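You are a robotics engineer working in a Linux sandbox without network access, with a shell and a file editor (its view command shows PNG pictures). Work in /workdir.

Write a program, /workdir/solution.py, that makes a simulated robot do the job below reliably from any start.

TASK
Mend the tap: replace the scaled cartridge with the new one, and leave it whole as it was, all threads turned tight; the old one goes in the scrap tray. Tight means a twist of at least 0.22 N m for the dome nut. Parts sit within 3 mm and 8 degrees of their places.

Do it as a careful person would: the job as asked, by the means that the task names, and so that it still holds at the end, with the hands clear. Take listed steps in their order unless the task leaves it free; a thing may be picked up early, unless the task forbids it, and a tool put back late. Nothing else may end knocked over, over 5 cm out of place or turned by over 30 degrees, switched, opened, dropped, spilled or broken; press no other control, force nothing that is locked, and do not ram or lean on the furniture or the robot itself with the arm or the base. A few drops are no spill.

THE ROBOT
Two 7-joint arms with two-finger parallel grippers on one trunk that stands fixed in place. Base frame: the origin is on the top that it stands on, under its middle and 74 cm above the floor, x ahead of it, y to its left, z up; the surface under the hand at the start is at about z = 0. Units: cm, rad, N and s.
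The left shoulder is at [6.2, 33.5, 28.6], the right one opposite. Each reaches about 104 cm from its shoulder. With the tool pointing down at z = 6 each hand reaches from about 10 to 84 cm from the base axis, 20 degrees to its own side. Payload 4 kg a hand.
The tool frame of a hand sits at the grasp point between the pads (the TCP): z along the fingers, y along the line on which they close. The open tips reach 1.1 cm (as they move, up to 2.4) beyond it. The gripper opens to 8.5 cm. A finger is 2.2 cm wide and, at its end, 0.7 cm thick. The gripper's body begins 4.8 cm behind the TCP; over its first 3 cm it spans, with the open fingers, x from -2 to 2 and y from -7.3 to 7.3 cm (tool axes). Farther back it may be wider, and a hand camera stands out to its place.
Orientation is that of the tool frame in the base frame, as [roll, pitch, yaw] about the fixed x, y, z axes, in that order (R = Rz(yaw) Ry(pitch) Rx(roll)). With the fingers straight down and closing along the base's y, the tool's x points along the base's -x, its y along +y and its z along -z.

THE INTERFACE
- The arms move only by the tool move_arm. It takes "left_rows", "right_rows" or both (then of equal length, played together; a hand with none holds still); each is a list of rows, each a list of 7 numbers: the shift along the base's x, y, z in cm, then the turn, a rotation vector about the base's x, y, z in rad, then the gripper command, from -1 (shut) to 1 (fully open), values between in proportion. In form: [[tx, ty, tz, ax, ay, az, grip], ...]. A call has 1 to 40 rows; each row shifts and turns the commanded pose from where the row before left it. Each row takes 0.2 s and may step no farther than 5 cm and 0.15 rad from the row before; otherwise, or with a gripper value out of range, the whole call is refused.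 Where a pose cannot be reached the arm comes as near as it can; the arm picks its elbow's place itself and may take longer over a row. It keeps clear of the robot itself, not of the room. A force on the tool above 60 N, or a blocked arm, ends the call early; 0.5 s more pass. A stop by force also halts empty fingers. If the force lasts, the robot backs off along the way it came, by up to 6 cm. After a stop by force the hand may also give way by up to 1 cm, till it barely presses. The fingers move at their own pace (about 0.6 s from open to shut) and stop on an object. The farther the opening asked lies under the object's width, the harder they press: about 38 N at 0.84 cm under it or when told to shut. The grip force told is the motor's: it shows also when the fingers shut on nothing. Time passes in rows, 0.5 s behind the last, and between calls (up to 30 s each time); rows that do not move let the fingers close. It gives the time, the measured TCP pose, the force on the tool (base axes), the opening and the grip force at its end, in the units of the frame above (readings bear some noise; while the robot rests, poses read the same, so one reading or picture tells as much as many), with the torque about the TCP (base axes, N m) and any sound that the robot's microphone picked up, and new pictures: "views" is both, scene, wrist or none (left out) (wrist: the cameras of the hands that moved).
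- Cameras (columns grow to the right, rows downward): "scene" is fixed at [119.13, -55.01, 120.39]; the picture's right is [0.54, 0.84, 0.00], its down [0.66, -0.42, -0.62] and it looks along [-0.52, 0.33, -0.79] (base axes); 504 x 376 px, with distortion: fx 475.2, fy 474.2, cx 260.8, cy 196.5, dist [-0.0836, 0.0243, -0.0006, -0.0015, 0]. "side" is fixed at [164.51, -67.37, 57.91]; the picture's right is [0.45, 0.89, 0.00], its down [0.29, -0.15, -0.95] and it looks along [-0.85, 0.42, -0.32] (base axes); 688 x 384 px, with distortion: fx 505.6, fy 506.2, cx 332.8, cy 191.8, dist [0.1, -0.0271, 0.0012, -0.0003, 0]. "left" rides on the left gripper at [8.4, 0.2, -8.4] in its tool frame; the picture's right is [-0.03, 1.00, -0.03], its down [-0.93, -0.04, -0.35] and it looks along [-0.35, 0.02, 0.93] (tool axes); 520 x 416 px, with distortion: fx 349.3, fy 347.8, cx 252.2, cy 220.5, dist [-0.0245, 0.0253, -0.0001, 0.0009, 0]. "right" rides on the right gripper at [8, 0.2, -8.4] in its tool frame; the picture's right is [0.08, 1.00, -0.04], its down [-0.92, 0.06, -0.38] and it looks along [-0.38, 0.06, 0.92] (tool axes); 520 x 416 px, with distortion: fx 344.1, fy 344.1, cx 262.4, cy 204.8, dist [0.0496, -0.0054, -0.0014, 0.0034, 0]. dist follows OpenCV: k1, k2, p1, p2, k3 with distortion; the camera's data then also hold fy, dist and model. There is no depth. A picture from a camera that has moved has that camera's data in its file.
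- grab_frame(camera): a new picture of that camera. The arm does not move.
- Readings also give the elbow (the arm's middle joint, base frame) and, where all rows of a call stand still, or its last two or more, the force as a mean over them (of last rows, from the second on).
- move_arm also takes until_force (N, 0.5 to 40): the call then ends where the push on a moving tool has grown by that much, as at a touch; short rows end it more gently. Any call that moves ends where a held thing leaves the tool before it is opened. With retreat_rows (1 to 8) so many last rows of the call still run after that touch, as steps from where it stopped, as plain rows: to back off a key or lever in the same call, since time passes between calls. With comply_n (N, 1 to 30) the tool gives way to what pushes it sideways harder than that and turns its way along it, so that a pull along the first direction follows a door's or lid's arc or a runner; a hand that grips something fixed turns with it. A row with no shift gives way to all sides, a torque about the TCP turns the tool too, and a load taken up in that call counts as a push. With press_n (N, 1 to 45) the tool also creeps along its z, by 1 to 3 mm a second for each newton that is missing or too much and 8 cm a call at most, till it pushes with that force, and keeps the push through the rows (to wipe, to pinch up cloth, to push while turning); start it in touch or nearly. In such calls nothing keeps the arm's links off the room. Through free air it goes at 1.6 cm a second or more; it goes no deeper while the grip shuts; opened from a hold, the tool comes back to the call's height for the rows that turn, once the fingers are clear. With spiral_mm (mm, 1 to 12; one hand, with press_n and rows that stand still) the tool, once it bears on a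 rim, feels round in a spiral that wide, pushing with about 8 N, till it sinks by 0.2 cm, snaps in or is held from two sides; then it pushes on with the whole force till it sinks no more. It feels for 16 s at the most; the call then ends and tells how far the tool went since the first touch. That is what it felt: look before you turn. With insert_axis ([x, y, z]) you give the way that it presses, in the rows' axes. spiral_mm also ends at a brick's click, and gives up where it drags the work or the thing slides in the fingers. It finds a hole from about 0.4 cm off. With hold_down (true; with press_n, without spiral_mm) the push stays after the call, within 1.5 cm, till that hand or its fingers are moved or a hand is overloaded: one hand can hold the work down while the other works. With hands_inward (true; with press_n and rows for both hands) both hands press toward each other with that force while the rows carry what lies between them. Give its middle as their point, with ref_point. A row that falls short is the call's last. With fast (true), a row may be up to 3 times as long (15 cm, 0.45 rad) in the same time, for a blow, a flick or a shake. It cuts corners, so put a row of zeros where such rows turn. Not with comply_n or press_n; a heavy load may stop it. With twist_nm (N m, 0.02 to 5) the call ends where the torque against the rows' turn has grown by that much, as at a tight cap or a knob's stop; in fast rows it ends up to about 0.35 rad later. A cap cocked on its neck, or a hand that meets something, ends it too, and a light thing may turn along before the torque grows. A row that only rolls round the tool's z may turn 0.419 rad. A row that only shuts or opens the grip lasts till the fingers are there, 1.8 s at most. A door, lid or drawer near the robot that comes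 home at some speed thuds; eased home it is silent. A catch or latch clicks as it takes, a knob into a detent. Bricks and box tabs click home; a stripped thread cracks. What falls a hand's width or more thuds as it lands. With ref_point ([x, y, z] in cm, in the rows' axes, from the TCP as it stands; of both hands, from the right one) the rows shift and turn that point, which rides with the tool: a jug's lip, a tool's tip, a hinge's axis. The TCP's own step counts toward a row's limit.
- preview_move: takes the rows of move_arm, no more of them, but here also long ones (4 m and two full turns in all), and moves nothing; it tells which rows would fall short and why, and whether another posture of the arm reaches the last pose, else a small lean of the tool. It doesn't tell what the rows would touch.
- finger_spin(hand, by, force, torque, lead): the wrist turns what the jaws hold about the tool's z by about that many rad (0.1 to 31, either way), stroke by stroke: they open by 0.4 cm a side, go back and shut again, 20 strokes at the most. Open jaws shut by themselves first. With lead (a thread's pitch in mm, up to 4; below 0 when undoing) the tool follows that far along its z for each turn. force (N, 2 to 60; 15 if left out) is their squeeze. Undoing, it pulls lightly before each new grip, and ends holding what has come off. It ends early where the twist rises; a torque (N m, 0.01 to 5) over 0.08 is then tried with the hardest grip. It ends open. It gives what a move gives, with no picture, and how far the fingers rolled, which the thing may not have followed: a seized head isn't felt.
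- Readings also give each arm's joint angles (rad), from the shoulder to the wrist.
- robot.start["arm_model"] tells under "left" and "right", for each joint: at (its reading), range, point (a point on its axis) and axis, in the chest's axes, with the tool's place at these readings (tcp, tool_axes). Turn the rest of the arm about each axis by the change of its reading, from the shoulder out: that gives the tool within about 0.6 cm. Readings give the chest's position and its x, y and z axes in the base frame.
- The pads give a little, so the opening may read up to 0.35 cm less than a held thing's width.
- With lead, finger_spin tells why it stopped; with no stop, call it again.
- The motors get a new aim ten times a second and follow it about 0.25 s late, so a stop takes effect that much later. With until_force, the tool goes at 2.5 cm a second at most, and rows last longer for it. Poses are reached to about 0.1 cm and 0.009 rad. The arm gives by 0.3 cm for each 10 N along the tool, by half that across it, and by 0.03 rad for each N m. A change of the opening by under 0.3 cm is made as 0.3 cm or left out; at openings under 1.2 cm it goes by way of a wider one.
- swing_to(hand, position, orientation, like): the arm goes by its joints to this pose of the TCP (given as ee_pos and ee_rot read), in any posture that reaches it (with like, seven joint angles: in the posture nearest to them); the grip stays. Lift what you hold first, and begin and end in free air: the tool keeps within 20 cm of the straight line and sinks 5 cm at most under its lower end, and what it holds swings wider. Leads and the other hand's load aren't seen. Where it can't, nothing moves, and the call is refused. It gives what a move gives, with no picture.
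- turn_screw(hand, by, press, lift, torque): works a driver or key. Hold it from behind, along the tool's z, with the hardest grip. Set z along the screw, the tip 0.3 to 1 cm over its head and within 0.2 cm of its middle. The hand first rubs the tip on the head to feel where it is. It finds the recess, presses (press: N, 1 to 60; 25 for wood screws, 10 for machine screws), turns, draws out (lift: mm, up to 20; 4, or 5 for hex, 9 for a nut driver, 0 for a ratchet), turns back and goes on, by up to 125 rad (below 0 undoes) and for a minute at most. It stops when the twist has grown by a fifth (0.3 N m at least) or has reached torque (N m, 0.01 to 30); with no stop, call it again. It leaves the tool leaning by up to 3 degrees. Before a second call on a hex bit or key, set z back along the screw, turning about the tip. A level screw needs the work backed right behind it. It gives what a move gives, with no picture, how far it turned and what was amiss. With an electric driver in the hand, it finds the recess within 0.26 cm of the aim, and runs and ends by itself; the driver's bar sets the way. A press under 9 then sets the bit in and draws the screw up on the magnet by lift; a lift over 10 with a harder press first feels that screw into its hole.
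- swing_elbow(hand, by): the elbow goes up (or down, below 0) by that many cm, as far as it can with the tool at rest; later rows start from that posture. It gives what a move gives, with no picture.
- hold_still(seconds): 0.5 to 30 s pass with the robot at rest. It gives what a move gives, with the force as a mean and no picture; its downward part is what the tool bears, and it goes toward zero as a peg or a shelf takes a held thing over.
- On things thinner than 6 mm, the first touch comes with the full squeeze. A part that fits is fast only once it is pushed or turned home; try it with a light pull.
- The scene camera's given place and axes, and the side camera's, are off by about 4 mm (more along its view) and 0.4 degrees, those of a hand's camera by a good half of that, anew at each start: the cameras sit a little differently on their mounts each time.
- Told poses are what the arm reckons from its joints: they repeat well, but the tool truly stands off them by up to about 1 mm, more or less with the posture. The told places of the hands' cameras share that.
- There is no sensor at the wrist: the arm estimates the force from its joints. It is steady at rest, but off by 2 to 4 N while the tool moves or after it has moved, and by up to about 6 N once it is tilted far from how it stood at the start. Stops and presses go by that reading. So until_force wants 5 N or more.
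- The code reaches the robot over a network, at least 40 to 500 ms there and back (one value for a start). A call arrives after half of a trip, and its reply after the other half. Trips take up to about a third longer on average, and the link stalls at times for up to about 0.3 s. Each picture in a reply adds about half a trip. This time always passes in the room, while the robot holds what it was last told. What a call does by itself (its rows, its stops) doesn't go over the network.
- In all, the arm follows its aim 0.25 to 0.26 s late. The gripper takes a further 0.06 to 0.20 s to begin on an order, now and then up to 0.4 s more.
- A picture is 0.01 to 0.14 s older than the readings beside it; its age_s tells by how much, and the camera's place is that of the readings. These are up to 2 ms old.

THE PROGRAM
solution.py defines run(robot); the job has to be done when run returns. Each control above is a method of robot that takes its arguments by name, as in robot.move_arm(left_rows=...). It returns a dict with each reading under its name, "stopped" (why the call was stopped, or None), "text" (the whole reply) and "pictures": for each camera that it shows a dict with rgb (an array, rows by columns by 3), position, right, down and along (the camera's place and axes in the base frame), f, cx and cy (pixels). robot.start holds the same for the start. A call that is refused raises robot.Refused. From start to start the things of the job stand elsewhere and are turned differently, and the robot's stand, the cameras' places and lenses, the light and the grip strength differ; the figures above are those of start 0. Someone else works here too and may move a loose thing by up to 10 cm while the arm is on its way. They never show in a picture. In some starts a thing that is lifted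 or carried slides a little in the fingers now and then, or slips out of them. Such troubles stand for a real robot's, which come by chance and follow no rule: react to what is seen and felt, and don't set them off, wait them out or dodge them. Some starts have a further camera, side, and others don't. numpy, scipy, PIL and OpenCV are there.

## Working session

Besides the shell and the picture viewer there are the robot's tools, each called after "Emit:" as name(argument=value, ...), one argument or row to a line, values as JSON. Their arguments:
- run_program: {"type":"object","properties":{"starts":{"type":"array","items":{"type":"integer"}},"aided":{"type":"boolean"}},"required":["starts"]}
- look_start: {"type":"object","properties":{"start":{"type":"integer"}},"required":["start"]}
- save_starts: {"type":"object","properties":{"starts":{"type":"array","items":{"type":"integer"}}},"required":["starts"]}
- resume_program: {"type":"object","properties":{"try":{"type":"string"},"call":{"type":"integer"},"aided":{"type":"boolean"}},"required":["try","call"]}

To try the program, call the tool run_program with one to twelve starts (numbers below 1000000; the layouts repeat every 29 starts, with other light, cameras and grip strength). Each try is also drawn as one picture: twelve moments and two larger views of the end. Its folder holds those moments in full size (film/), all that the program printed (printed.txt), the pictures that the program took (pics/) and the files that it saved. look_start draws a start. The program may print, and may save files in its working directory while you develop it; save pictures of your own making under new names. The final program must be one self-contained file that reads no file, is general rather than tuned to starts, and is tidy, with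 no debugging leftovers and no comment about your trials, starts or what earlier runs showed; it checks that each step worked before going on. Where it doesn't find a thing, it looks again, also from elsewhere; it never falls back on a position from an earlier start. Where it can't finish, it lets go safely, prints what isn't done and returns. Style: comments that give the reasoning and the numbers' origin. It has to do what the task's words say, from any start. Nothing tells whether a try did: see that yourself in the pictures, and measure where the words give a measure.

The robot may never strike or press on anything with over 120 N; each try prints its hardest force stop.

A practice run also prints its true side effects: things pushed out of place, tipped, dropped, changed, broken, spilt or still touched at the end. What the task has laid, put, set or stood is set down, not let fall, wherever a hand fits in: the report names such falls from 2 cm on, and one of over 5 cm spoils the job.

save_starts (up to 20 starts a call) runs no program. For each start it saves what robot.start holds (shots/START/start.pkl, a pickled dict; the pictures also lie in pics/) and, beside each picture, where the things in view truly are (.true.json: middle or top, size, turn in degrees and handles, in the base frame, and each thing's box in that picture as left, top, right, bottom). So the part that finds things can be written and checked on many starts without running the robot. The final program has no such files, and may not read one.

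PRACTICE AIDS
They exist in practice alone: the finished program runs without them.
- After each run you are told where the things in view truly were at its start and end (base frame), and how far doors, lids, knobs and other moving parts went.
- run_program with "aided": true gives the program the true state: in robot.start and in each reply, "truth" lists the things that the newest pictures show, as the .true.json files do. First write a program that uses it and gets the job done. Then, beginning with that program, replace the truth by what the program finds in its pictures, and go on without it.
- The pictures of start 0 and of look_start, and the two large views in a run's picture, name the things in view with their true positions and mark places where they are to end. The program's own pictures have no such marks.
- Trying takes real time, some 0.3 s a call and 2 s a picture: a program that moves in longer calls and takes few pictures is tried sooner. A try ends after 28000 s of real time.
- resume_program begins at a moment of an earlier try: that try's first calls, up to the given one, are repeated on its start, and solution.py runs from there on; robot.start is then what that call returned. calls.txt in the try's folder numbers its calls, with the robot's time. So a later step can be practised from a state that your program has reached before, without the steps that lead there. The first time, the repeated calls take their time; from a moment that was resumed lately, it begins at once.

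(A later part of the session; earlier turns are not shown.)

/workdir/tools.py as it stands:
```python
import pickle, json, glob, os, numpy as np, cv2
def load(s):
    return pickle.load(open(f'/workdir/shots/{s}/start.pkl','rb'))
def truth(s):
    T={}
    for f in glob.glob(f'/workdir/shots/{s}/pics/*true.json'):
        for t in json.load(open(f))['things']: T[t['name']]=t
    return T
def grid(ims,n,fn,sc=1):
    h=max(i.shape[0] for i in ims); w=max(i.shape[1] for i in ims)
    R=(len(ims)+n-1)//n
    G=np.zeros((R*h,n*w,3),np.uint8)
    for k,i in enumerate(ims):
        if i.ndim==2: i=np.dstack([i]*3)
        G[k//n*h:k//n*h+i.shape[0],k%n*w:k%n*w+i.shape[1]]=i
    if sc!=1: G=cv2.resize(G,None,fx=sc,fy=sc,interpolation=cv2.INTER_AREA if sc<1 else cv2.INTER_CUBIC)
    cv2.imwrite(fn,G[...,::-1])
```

View /workdir/v/sc0.png

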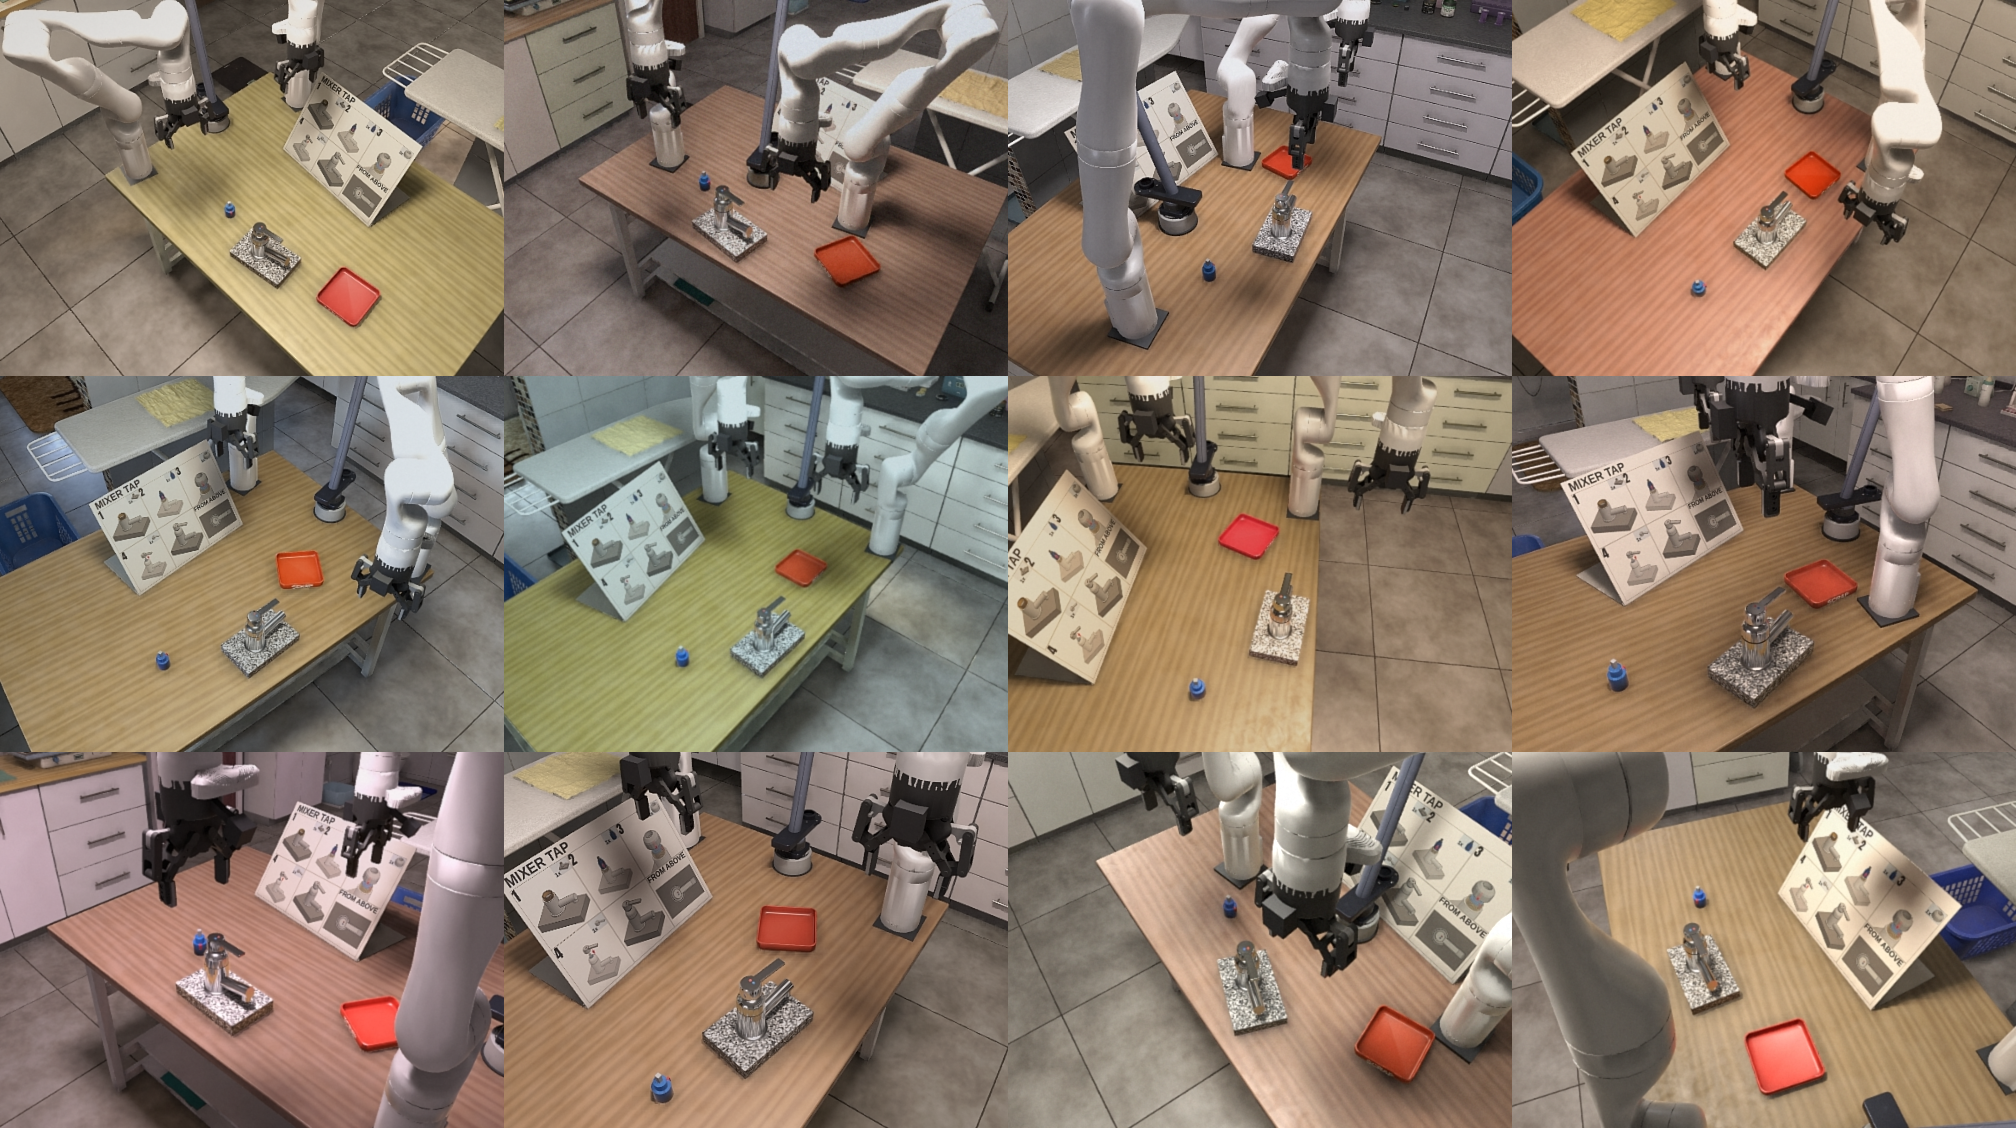

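View /workdir/v/sc12.png

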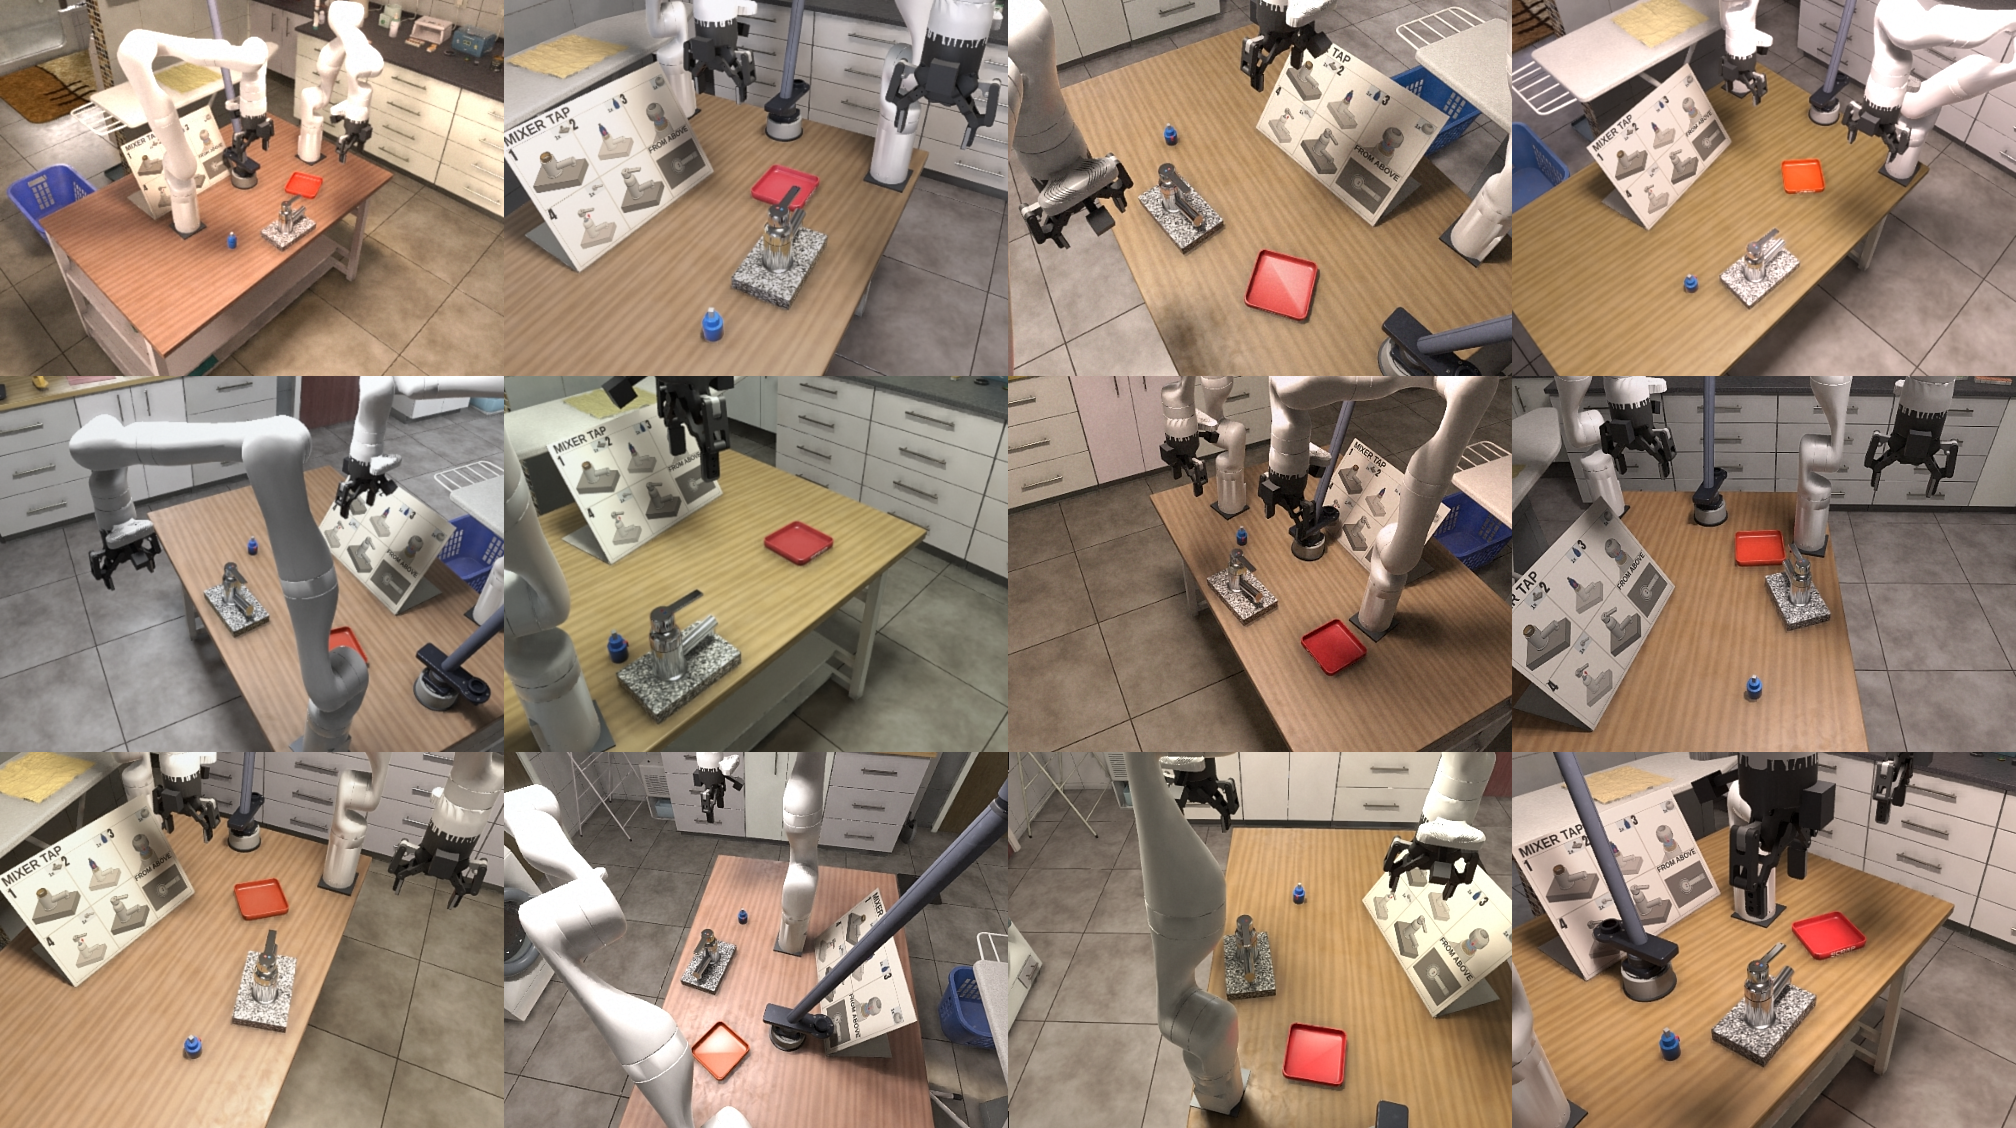

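```bash
cd /workdir; cat > base_explore.py <<'E'
import numpy as np, cv2, pickle
from scipy.spatial.transform import Rotation as Rot
def Rz(a): return Rot.from_rotvec([0,0,a]).as_matrix()
def down(a):
    # tool x points along azimuth a
    return Rz(a)@np.diag([1.,-1,-1])
class Arm:
    def __init__(s,robot,side,st):
        s.r=robot; s.side=side; s.st=st; s.g=min(1,st['last'][side+'_grip_width']/4.25-1)
    @property
    def p(s): return np.array(s.st['last'][s.side+'_ee_pos'])
    @property
    def R(s): return Rot.from_euler('xyz',s.st['last'][s.side+'_ee_rot']).as_matrix()
    def rows(s,rows,**k):
        r=s.r.move_arm(**{s.side+'_rows':[[float(x) for x in w] for w in rows]},**k); s.st['last']=r; s.show(); return r
    def show(s):
        r=s.st['last']; h=s.side
        print(r['time_s'],r[h+'_ee_pos'],r[h+'_ee_rot'],'F',r[h+'_force'],'T',r[h+'_wrist_torque'],'w',r[h+'_grip_width'],r[h+'_grasp_force'],'j',r[h+'_joint angles'],r['stopped'],r.get('sound'))
    def go(s,p=None,R=None,step=4,turn=.14,**k):
        d=np.zeros(3) if p is None else np.array(p)-s.p
        w=np.zeros(3) if R is None else Rot.from_matrix(R@s.R.T).as_rotvec()
        n=int(max(1,np.ceil(np.linalg.norm(d)/step),np.ceil(np.linalg.norm(w)/turn)))
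        n=min(n,40)
        return s.rows([[*(d/n),*(w/n),s.g]]*n,**k)
    def grip(s,w,**k):
        s.g=float(np.clip(w/4.25-1,-1,1)); return s.rows([[0]*6+[s.g]]*2,**k)
    def pic(s,name):
        r=s.r.grab_frame(camera=s.side); P=r['pictures'][s.side]
        pickle.dump((P,r.get('truth'),s.p,s.R),open(name+'.pkl','wb')); return P
    def lookat(s,target,az,el,dist):
        # camera at azimuth az / elevation el from the target
        P=s.r.start['pictures'][s.side]; R0=Rot.from_euler('xyz',s.r.start[s.side+'_ee_rot']).as_matrix()
        C=R0.T@np.array([P['right'],P['down'],P['along']]).T; c=R0.T@(P['position']-np.array(s.r.start[s.side+'_ee_pos']))
        u=np.array([np.cos(az)*np.cos(el),np.sin(az)*np.cos(el),np.sin(el)])
        al=-u; ri=np.array([-np.sin(az),np.cos(az),0]); dn=np.cross(al,ri)
        R=Rot.from_matrix(np.array([ri,dn,al]).T@C.T).as_matrix()
        return np.array(target)+u*dist-R@c,R
E
cat base_explore.py > solution.py; cat >> solution.py <<'E'
def run(robot):
    st={'last':robot.start}; L=Arm(robot,'left',st); A=Arm(robot,'right',st)
    T={t['name']:t for t in robot.start['truth']}; print(robot.start['truth'])
    L.go([25,40,45])
    nut=np.array(T['dome nut']['centre']); c=np.array(T['new cartridge']['centre'])
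    for i,az in enumerate([180,225,270]):
        R=down(np.radians(az))
        A.go(nut+[0,0,8]+R[:,0]*1,R); A.pic(f'tap{i}')
    print(st['last']['text']); print(st['last'].keys())
    A.go(nut+[0,0,20])
    for i,x in enumerate([35,45,55]):
        p,R=A.lookat([x,22,13],np.radians(-85),np.radians(40),27); print(p)
        A.go(p,R); A.pic(f'leaf{i}')
    A.go(c+[0,0,22],down(np.radians(270)))
    for i,az in enumerate([270,225,180,135,90]):
        R=down(np.radians(az))
        A.go(c+[0,0,7]+R[:,0]*3,R); A.pic(f'car{i}')
    A.go(c+[0,0,22])
    R=down(np.radians(109))
    A.go(nut+[0,0,14]+R[:,0]*7,R)
    A.go(nut+[0,0,1]+R[:,0]*7,R); A.pic('tapside')
    A.go(nut+[0,0,14]+R[:,0]*7,R)
E
```

```text
(no output)
```

Emit:
run_program(
  starts=[0],
  aided=true,
)

```text
start 0: the program ran to its end; ended at 48 s after 30 calls; force stops 0; side effects: none; picture: runs/003_start0/film.png
truly, at the start (base frame, cm): mixer tap body middle [59.0, -16.0, 5.4], turned 19.0 degrees; new cartridge middle [39.5, -16.4, 3.2], turned -15.0 degrees; dome nut middle [57.3, -16.6, 11.0], turned -52.0 degrees; tap lever middle [59.9, -15.7, 14.0], turned 19.0 degrees; scrap tray top [81.8, -3.4, 0.4], turned 16.0 degrees; mixer tap leaflet middle [45.0, 24.6, 13.3], turned 5.0 degrees
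truly, at the end (base frame, cm): mixer tap body middle [59.0, -16.0, 5.4], turned 19.0 degrees; new cartridge middle [30.4, -14.5, 3.2], turned -16.0 degrees; dome nut middle [57.3, -16.6, 11.0], turned -52.0 degrees; tap lever middle [59.9, -15.7, 14.0], turned 19.0 degrees; scrap tray top [81.8, -3.4, 0.4], turned 16.0 degrees; scrap tray middle [81.8, -3.4, 1.1], turned 16.0 degrees; mixer tap leaflet middle [45.0, 24.6, 13.3], turned 5.0 degrees
urn about the tool's z of", 'chest position', 'chest axes', 'truth', 'pictures'])
13.2 [56.7, -17.18, 20.94] [-3.131, 0.003, -2.044] F [0.5, 1.2, -0.9] T [-0.1, 0.13, 0.04] w 8.53 0.1 j [2.885, -1.396, 1.1, 1.377, 1.487, 2.059, 3.058] None None
[35.23391624  6.88273875 20.27805259]
18.1 [35.25, 6.77, 20.29] [-2.876, -1.251, 1.414] F [1.1, 3.3, -2.2] T [0.09, 0.05, 0.48] w 8.53 0.1 j [2.611, -1.354, 1.782, 2.236, 0.466, 0.017, 0.977] None None
[45.23391624  6.88273875 20.27805259]
20.2 [45.34, 6.93, 20.35] [-2.88, -1.255, 1.423] F [-0.6, 3.6, -1.9] T [-0.06, -0.04, -0.05] w 8.53 0.1 j [2.615, -1.478, 1.677, 1.902, 0.476, 0.367, 1.03] None None
[55.23391624  6.88273875 20.27805259]
22.2 [55.17, 6.91, 20.2] [-2.875, -1.255, 1.421] F [-0.6, 3.1, -3.9] T [0.28, -0.04, 0.08] w 8.53 0.1 j [2.691, -1.548, 1.616, 1.538, 0.424, 0.656, 1.147] None None
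28.2 [39.54, -16.42, 25.29] [3.141, -0.002, -1.571] F [1.6, 2.4, 0.4] T [-0.37, 0.4, 0.22] w 8.53 0.0 j [2.779, -1.166, 1.082, 1.82, 1.03, 1.899, 3.061] None None
30.0 [39.46, -19.32, 10.21] [3.137, -0.003, -1.571] F [-1.4, 1.0, -2.0] T [-0.12, -0.18, 0.17] w 8.53 0.1 j [2.705, -1.435, 1.276, 2.101, 1.295, 1.756, 3.002] None None
32.6 [37.38, -18.57, 10.17] [-3.138, 0.0, -2.36] F [2.5, 2.4, -1.6] T [-0.38, 0.37, -0.06] w 8.53 0.0 j [2.704, -1.33, 1.354, 2.161, 1.253, 1.614, 2.166] None None
35.2 [36.52, -16.35, 10.24] [-3.14, 0.002, -3.14] F [-0.2, -0.3, 0.3] T [0.16, -0.1, 0.05] w 8.53 0.0 j [2.749, -1.216, 1.456, 2.154, 1.215, 1.471, 1.381] None None
37.7 [37.33, -14.3, 10.19] [3.138, 0.002, 2.353] F [-1.8, -0.6, -1.6] T [-0.03, -0.23, 0.02] w 8.53 0.1 j [2.791, -1.114, 1.576, 2.101, 1.176, 1.34, 0.648] None None
40.3 [39.57, -13.37, 10.13] [-3.136, -0.002, 1.575] F [1.0, 0.6, -2.0] T [-0.09, 0.11, 0.14] w 8.53 0.0 j [2.813, -1.028, 1.707, 2.021, 1.11, 1.234, 0.0] None None
42.5 [39.44, -16.38, 25.24] [-3.139, -0.005, 1.578] F [0.3, 1.8, -1.8] T [-0.3, 0.1, 0.09] w 8.53 0.0 j [2.621, -0.833, 1.403, 1.827, 0.815, 1.515, 0.225] None None
44.3 [54.98, -10.0, 24.87] [-3.138, 0.0, 1.896] F [-2.0, 0.7, -1.4] T [-0.25, -0.28, 0.14] w 8.53 0.0 j [2.972, -1.028, 1.604, 1.243, 1.04, 1.714, 0.792] None None
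46.0 [55.1, -10.04, 12.05] [3.14, 0.002, 1.901] F [2.3, 1.0, -1.1] T [-0.1, 0.34, 0.13] w 8.53 0.0 j [2.941, -1.196, 1.691, 1.454, 1.187, 1.503, 0.684] None None
48.3 [54.93, -9.96, 25.11] [3.14, 0.002, 1.902] F [-1.5, 1.6, -1.3] T [-0.17, -0.23, 0.1] w 8.53 0.0 j [2.972, -1.025, 1.597, 1.246, 1.045, 1.716, 0.794] None None
```

```bash
cd /workdir; ls runs/003_start0 runs/003_start0/pics; head -c 5000 runs/003_start0/printed.txt; cat runs/003_start0/calls.txt | head -20; cat >> tools.py <<'E'
def rp(run,name): return pickle.load(open(glob.glob(f'/workdir/runs/{run}*/{name}.pkl')[0],'rb'))
E
python3 -c "
from tools import *
grid([rp('003',n)[0]['rgb'] for n in ['tap0','tap1','tap2','tapside','leaf0','leaf1','leaf2','car0','car1','car2','car3','car4']],4,'v/a.png')"
```

```text
runs/003_start0:
calls.txt
car0.pkl
car1.pkl
car2.pkl
car3.pkl
car4.pkl
film
film.png
leaf0.pkl
leaf1.pkl
leaf2.pkl
pics
printed.txt
solution.py
tap0.pkl
tap1.pkl
tap2.pkl
tapside.pkl

runs/003_start0/pics:
000_left.json
000_left.png
000_right.json
000_right.png
000_scene.json
000_scene.png
000_side.json
000_side.png
004_right.json
004_right.png
006_right.json
006_right.png
009_right.json
009_right.png
013_right.json
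013_right.png
015_right.json
015_right.png
017_right.json
017_right.png
021_right.json
021_right.png
023_right.json
023_right.png
026_right.json
026_right.png
028_right.json
028_right.png
031_right.json
031_right.png
036_right.json
036_right.png
[{'name': 'mixer tap body', 'centre': [59.0, -16.0, 5.4], 'size': [17.7, 11.2, 10.7], 'yaw': 19.0, 'tilt': 0, 'foot_top_z': [0.0, 10.7]}, {'name': 'new cartridge', 'centre': [39.5, -16.4, 3.2], 'size': [3.6, 3.3, 6.3], 'yaw': -15.0, 'tilt': 0, 'foot_top_z': [0.0, 6.3]}, {'name': 'dome nut', 'centre': [57.3, -16.6, 11.0], 'size': [4.8, 4.8, 2.8], 'yaw': -52.0, 'tilt': 0, 'foot_top_z': [9.6, 12.4]}, {'name': 'tap lever', 'centre': [59.9, -15.7, 14.0], 'size': [9.3, 3.6, 2.3], 'yaw': 19.0, 'tilt': 0, 'foot_top_z': [12.8, 15.1]}, {'name': 'scrap tray', 'top': [81.8, -3.4, 0.4], 'size': [12.0, 12.0], 'yaw': 16.0}, {'name': 'mixer tap leaflet', 'centre': [45.0, 24.6, 13.3], 'size': [42.0, 19.3, 26.5], 'yaw': 5.0, 'tilt': 0, 'foot_top_z': [0.0, 26.5]}]
2.7 [24.99, 40.03, 44.98] [-3.136, 0.002, 3.14] F [-0.3, -1.2, 0.5] T [0.28, -0.13, -0.16] w 8.53 0.0 j [0.696, -0.379, 0.593, 1.627, 0.211, 1.826, 3.061] None None
5.7 [56.29, -16.66, 19.03] [3.14, 0.001, 3.14] F [-0.1, 0.0, -1.8] T [-0.03, 0.09, 0.05] w 8.53 0.0 j [2.819, -0.953, 1.845, 1.412, 0.913, 1.442, 2.182] None None
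8.4 [56.56, -17.36, 18.94] [-3.138, 0.0, -2.354] F [-2.1, 2.1, -1.0] T [-0.36, -0.17, 0.1] w 8.53 0.1 j [2.791, -1.04, 1.705, 1.412, 1.031, 1.538, 2.913] None None
11.6 [56.75, -17.27, 18.97] [-3.14, -0.004, -2.04] F [0.7, 1.1, -1.0] T [-0.05, 0.1, -0.02] w 8.53 0.0 j [2.882, -1.433, 1.11, 1.396, 1.506, 2.051, 3.058] None None
time_s: 11.6
left_ee_pos: [24.97, 40.0, 44.95]
left_ee_rot: [-3.141, 0.0, 3.141]
left_force: [-0.7, -0.7, 0.2]
left_wrist_torque: [0.18, -0.17, -0.13]
left_grip_width: 8.53
left_grasp_force: 0.1
left_joint angles: [0.691, -0.375, 0.588, 1.628, 0.213, 1.826, 3.06]
left_elbow: [-5.19, 43.1, 67.81]
right_ee_pos: [56.75, -17.27, 18.97]
right_ee_rot: [-3.14, -0.004, -2.04]
right_force: [0.7, 1.1, -1.0]
right_wrist_torque: [-0.05, 0.1, -0.02]
right_grip_width: 8.53
right_grasp_force: 0.0
right_joint angles: [2.882, -1.433, 1.11, 1.396, 1.506, 2.051, 3.058]
right_elbow: [46.41, -42.79, 34.9]
right hand out of reach, approached as far as the arm can: row 3 (row 3: joint 6, 7 at its end (1 is at the shoulder); short by 0.2 cm and 0.07 rad)
right joints allow a turn about the tool's z of: [6.283, 0.0]
chest position: [-0.02, -0.01, 28.58]
chest axes: [[1.0, 0.0, 0.0], [0.0, 1.0, 0.0], [0.0, 0.0, 1.0]]
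dict_keys(['stopped', 'text', 'time_s', 'left_ee_pos', 'left_ee_rot', 'left_force', 'left_wrist_torque', 'left_grip_width', 'left_grasp_force', 'left_joint angles', 'left_elbow', 'right_ee_pos', 'right_ee_rot', 'right_force', 'right_wrist_torque', 'right_grip_width', 'right_grasp_force', 'right_joint angles', 'right_elbow', 'right hand out of reach, approached as far as the arm can', "right joints allow a turn about the tool's z of", 'chest position', 'chest axes', 'truth', 'pictures'])
13.2 [56.7, -17.18, 20.94] [-3.131, 0.003, -2.044] F [0.5, 1.2, -0.9] T [-0.1, 0.13, 0.04] w 8.53 0.1 j [2.885, -1.396, 1.1, 1.377, 1.487, 2.059, 3.058] None None
[35.23391624  6.88273875 20.27805259]
18.1 [35.25, 6.77, 20.29] [-2.876, -1.251, 1.414] F [1.1, 3.3, -2.2] T [0.09, 0.05, 0.48] w 8.53 0.1 j [2.611, -1.354, 1.782, 2.236, 0.466, 0.017, 0.977] None None
[45.23391624  6.88273875 20.27805259]
20.2 [45.34, 6.93, 20.35] [-2.88, -1.255, 1.423] F [-0.6, 3.6, -1.9] T [-0.06, -0.04, -0.05] w 8.53 0.1 j [2.615, -1.478, 1.677, 1.902, 0.476, 0.367, 1.03] None None
[55.23391624  6.88273875 20.27805259]
22.2 [55.17, 6.91, 20.2] [-2.875, -1.255, 1.421] F [-0.6, 3.1, -3.9] T [0.28, -0.04, 0.08] w 8.53 0.1 j [2.691, -1.548, 1.616, 1.538, 0.424, 0.656, 1.147] None None
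28.2 [39.54, -16.42, 25.29] [3.141, -0.002, -1.571] F [1.6, 2.4, 0.4] T [-0.37, 0.4, 0.22] w 8.53 0.0 j [2.779, -1.166, 1.082, 1.82, 1.03, 1.899, 3.061] None None
30.0 [39.46, -19.32, 10.21] [3.137, -0.003, -1.571] F [-1.4, 1.0, -2.0] T [-0.12, -0.18, 0.17] w 8.53 0.1 j [2.705, -1.435, 1.276, 2.101, 1.295, 1.756, 3.002] None None
32.6 [37.38, -18.57, 10.17] [-3.138, 0.0, -2.36] F [2.5, 2.4, -1.6] T [-0.38, 0.37, -0.06] w 8.53 0.0 j [2.704, -1.33, 1.354, 2.161, 1.253, 1.614, 2.166] None None
35.2 [36.52, -16.35, 10.24] [-3.14, 0.002, -3.14] F [-0.2, -0.3, 0.3] T [0.16, -0.1, 0.05] w 8.53 0.0 j [2.749, -1.216, 1.456, 2.154, 1.215, 1.471, 1.381] None None
37.7 [37.33, -14.3, 10.19] [3.138, 0.002, 2.353] F [-1.8, -0.6, -1.6] T [-0.03, -0.23, 0.02] w 8.53 0.1 j [2.791, -1.114, 1.576, 2.101, 1.176, 1.34, 0.648] None None
40.3 [39.57, -13.37, 10.13] [-3.136, -0.002, 1.575] F [1.0, 0.6, -2.0] T [-0.09, 0.11, 0.14] w 8.53 0.0 j [2.813, -1.028, 1.707, 2.021, 1.11, 1.234, 0.0] None None
42.5 [39.44, -16.38, 25.24] [-3.139, -0.005, 1.578] F [0.3, 1.8, -1.8] T [-0.3, 0.1, 0.09] w 8.53 0.0 j [2.621, -0.833, 1.403, 1.827, 0.815, 1.515, 0.225] None None
44.3 [54.98, -10.0, 24.87] [-3.138, 0.0, 1.896] F [-2.0, 0.7, -1.4] T [-0.25, -0.28, 0.14] w 8.53 0.0 j [2.972, -1.028, 1.604, 1.243, 1.04, 1.714, 0.792] None None
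46.0 [55.1, -10.04, 12.05] [3.14, 0.002, 1.901] F [2.3, 1.0, -1.1] T [-0.1, 0.34, 0.13] w 8.53 0.01 2.7 s move_arm
2 5.7 s move_arm
3 6.1 s grab_frame
4 8.4 s move_arm
5 8.8 s grab_frame
6 11.6 s move_arm
7 11.9 s grab_frame
8 13.2 s move_arm
9 18.1 s move_arm
10 18.4 s grab_frame
11 20.2 s move_arm
12 20.6 s grab_frame
13 22.2 s move_arm
14 22.6 s grab_frame
15 28.2 s move_arm
16 30.0 s move_arm
17 30.4 s grab_frame
18 32.6 s move_arm
19 32.9 s grab_frame
20 35.2 s move_arm
```

View /workdir/v/a.png

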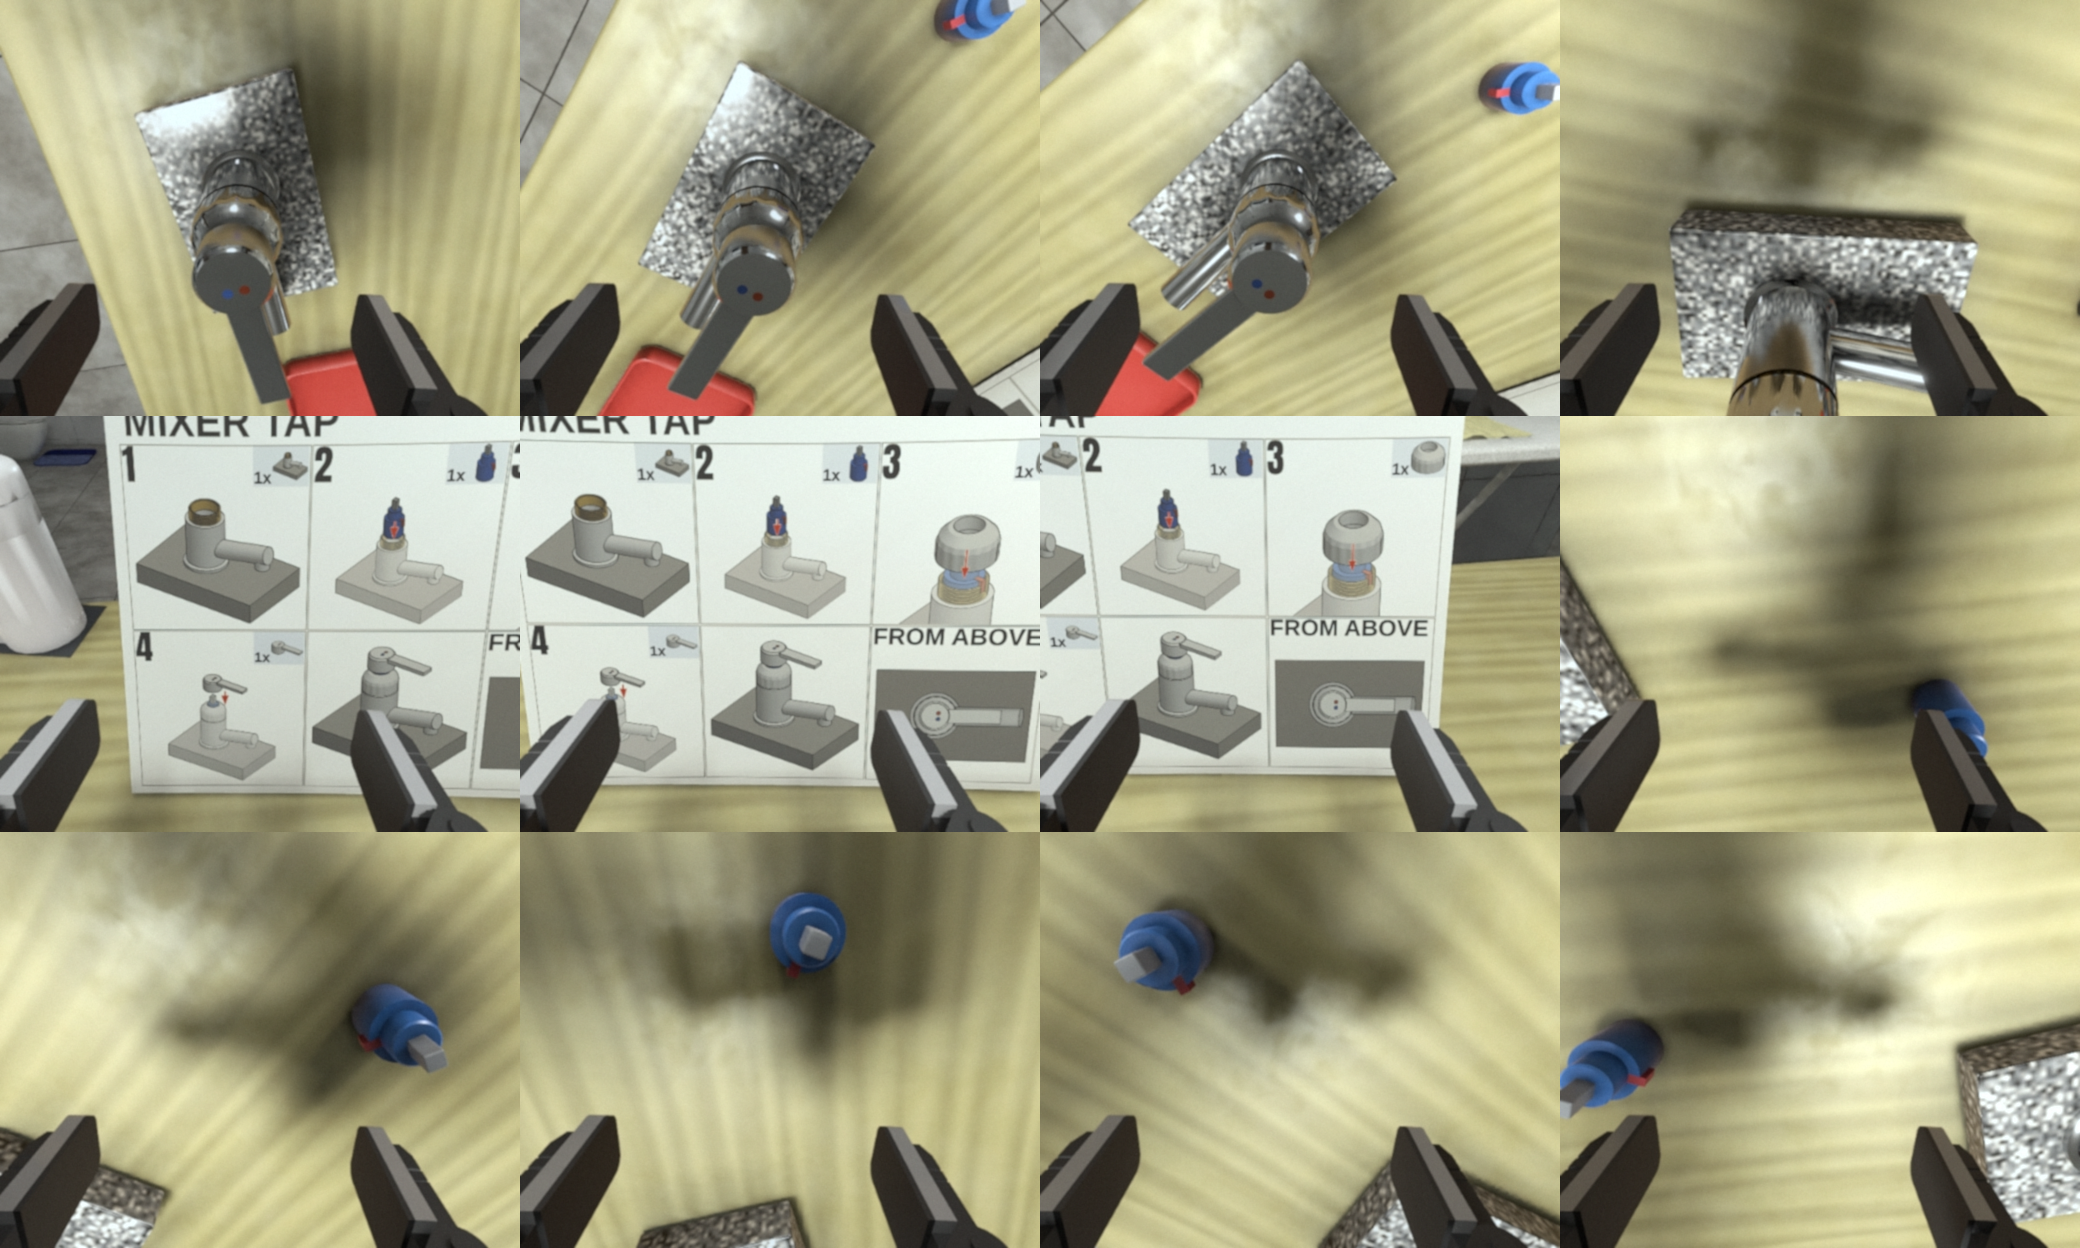

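```bash
cd /workdir; cat base_explore.py > solution.py; cat >> solution.py <<'E'
def tr(A):
    r=A.r.grab_frame(camera='scene'); 
    for t in r['truth']+A.r.grab_frame(camera=A.side)['truth']:
        if 'leaf' not in t['name'] and 'tray' not in t['name']: print('   ',t['name'],t.get('centre'),t['yaw'],t.get('tilt'),t.get('foot_top_z'))
def extra(r):
    print([l for l in r['text'].split('\n') if not l.startswith(('left_','right_','chest','time_s'))])
def run(robot):
    st={'last':robot.start}; L=Arm(robot,'left',st); A=Arm(robot,'right',st)
    T={t['name']:t for t in robot.start['truth']}
    L.go([25,35,45])
    nut=np.array(T['dome nut']['centre']); yaw=np.radians(T['mixer tap body']['yaw'])
    R=down(yaw+np.pi); x,y=nut[:2]
    A.go([x,y,22],R); A.grip(5.5); A.go([x,y,15.4],R); A.pic('a0'); A.grip(0); A.pic('a1')
    for i in range(10):
        extra(A.rows([[0,0,.2,0,0,0,A.g]]+[[0]*6+[A.g]]*2))
    A.pic('a2'); tr(A)
    A.go([x,y,22],R); A.pic('a3')
    A.go([x-4,y+14,22],R); A.go([x-4,y+14,4],R); extra(A.go([x-4,y+14,1],R,step=.3,until_force=6)); A.pic('a4'); A.grip(6); A.pic('a5')
    A.go([x-4,y+14,10],R); A.pic('a6'); tr(A)
    A.go([x-4,y+14,20],R); A.go([x,y,18],R); A.grip(7); A.pic('a7')
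    A.go([x,y,11.9],R); A.pic('a8')
    for i in range(3):
        r=robot.finger_spin(hand='right',by=-6,force=30,lead=-1.5); st['last']=r; A.show(); extra(r); tr(A)
    A.pic('a9')
E
```

```text
(no output)
```

Emit:
run_program(
  starts=[0],
  aided=true,
)

```text
start 0: the program ran to its end; ended at 60 s after 48 calls; force stops 0; side effects: none; picture: runs/004_start0/film.png
truly, at the start (base frame, cm): mixer tap body middle [59.0, -16.0, 5.4], turned 19.0 degrees; new cartridge middle [39.5, -16.4, 3.2], turned -15.0 degrees; dome nut middle [57.3, -16.6, 11.0], turned -52.0 degrees; tap lever middle [59.9, -15.7, 14.0], turned 19.0 degrees; scrap tray top [81.8, -3.4, 0.4], turned 16.0 degrees; mixer tap leaflet middle [45.0, 24.6, 13.3], turned 5.0 degrees
truly, at the end (base frame, cm): mixer tap body middle [57.0, -8.3, 5.4], turned 36.0 degrees; new cartridge middle [39.5, -16.4, 3.2], turned -15.0 degrees; dome nut middle [55.5, -9.4, 11.0], turned -35.0 degrees; tap lever middle [57.8, -7.8, 14.0], turned 36.0 degrees; scaled cartridge middle [55.6, -9.4, 11.1], turned 36.0 degrees; scrap tray top [81.8, -3.4, 0.4], turned 16.0 degrees; scrap tray middle [81.8, -3.4, 1.1], turned 16.0 degrees; mixer tap leaflet middle [45.0, 24.6, 13.3], turned 5.0 degrees
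.3 [57.22, -16.63, 12.25] [3.123, 0.002, -2.808] F [-0.4, 2.9, 0.1] T [-0.41, 0.04, 0.03] w 0.0 30.7 j [2.791, -1.276, 1.562, 1.47, 1.265, 1.593, 2.349] the jaws are shut, and hold nothing None
['fingers rolled: 0.0', 'strokes: 0', 'stopped: the jaws are shut, and hold nothing']
    mixer tap body [57.0, -8.3, 5.4] 36.0 0 [0.0, 10.7]
    new cartridge [39.5, -16.4, 3.2] -15.0 0 [0.0, 6.3]
    dome nut [55.5, -9.4, 11.0] -35.0 0 [9.6, 12.4]
    tap lever [57.8, -7.8, 14.0] 36.0 0 [12.8, 15.1]
    scaled cartridge [55.6, -9.4, 11.1] 36.0 0 [7.9, 14.3]
    mixer tap body [57.0, -8.3, 5.4] 36.0 0 [0.0, 10.7]
    new cartridge [39.5, -16.4, 3.2] -15.0 0 [0.0, 6.3]
    dome nut [55.5, -9.4, 11.0] -35.0 0 [9.6, 12.4]
    tap lever [57.8, -7.8, 14.0] 36.0 0 [12.8, 15.1]
    scaled cartridge [55.6, -9.4, 11.1] 36.0 0 [7.9, 14.3]
54.7 [57.22, -16.63, 12.25] [3.123, 0.002, -2.808] F [-0.4, 2.8, 0.1] T [-0.41, 0.02, 0.02] w 0.0 30.0 j [2.791, -1.276, 1.562, 1.47, 1.265, 1.592, 2.349] the jaws are shut, and hold nothing None
['fingers rolled: 0.0', 'strokes: 0', 'stopped: the jaws are shut, and hold nothing']
    mixer tap body [57.0, -8.3, 5.4] 36.0 0 [0.0, 10.7]
    new cartridge [39.5, -16.4, 3.2] -15.0 0 [0.0, 6.3]
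    dome nut [55.5, -9.4, 11.0] -35.0 0 [9.6, 12.4]
    tap lever [57.8, -7.8, 14.0] 36.0 0 [12.8, 15.1]
    scaled cartridge [55.6, -9.4, 11.1] 36.0 0 [7.9, 14.3]
    mixer tap body [57.0, -8.3, 5.4] 36.0 0 [0.0, 10.7]
    new cartridge [39.5, -16.4, 3.2] -15.0 0 [0.0, 6.3]
    dome nut [55.5, -9.4, 11.0] -35.0 0 [9.6, 12.4]
    tap lever [57.8, -7.8, 14.0] 36.0 0 [12.8, 15.1]
    scaled cartridge [55.6, -9.4, 11.1] 36.0 0 [7.9, 14.3]
58.0 [57.22, -16.63, 12.25] [3.123, 0.002, -2.808] F [-0.4, 2.9, 0.0] T [-0.41, 0.04, 0.03] w 0.0 30.8 j [2.791, -1.276, 1.562, 1.47, 1.265, 1.593, 2.349] the jaws are shut, and hold nothing None
['fingers rolled: 0.0', 'strokes: 0', 'stopped: the jaws are shut, and hold nothing']
    mixer tap body [57.0, -8.3, 5.4] 36.0 0 [0.0, 10.7]
    new cartridge [39.5, -16.4, 3.2] -15.0 0 [0.0, 6.3]
    dome nut [55.5, -9.4, 11.0] -35.0 0 [9.6, 12.4]
    tap lever [57.8, -7.8, 14.0] 36.0 0 [12.8, 15.1]
    scaled cartridge [55.6, -9.4, 11.1] 36.0 0 [7.9, 14.3]
    mixer tap body [57.0, -8.3, 5.4] 36.0 0 [0.0, 10.7]
    new cartridge [39.5, -16.4, 3.2] -15.0 0 [0.0, 6.3]
    dome nut [55.5, -9.4, 11.0] -35.0 0 [9.6, 12.4]
    tap lever [57.8, -7.8, 14.0] 36.0 0 [12.8, 15.1]
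    scaled cartridge [55.6, -9.4, 11.1] 36.0 0 [7.9, 14.3]
```

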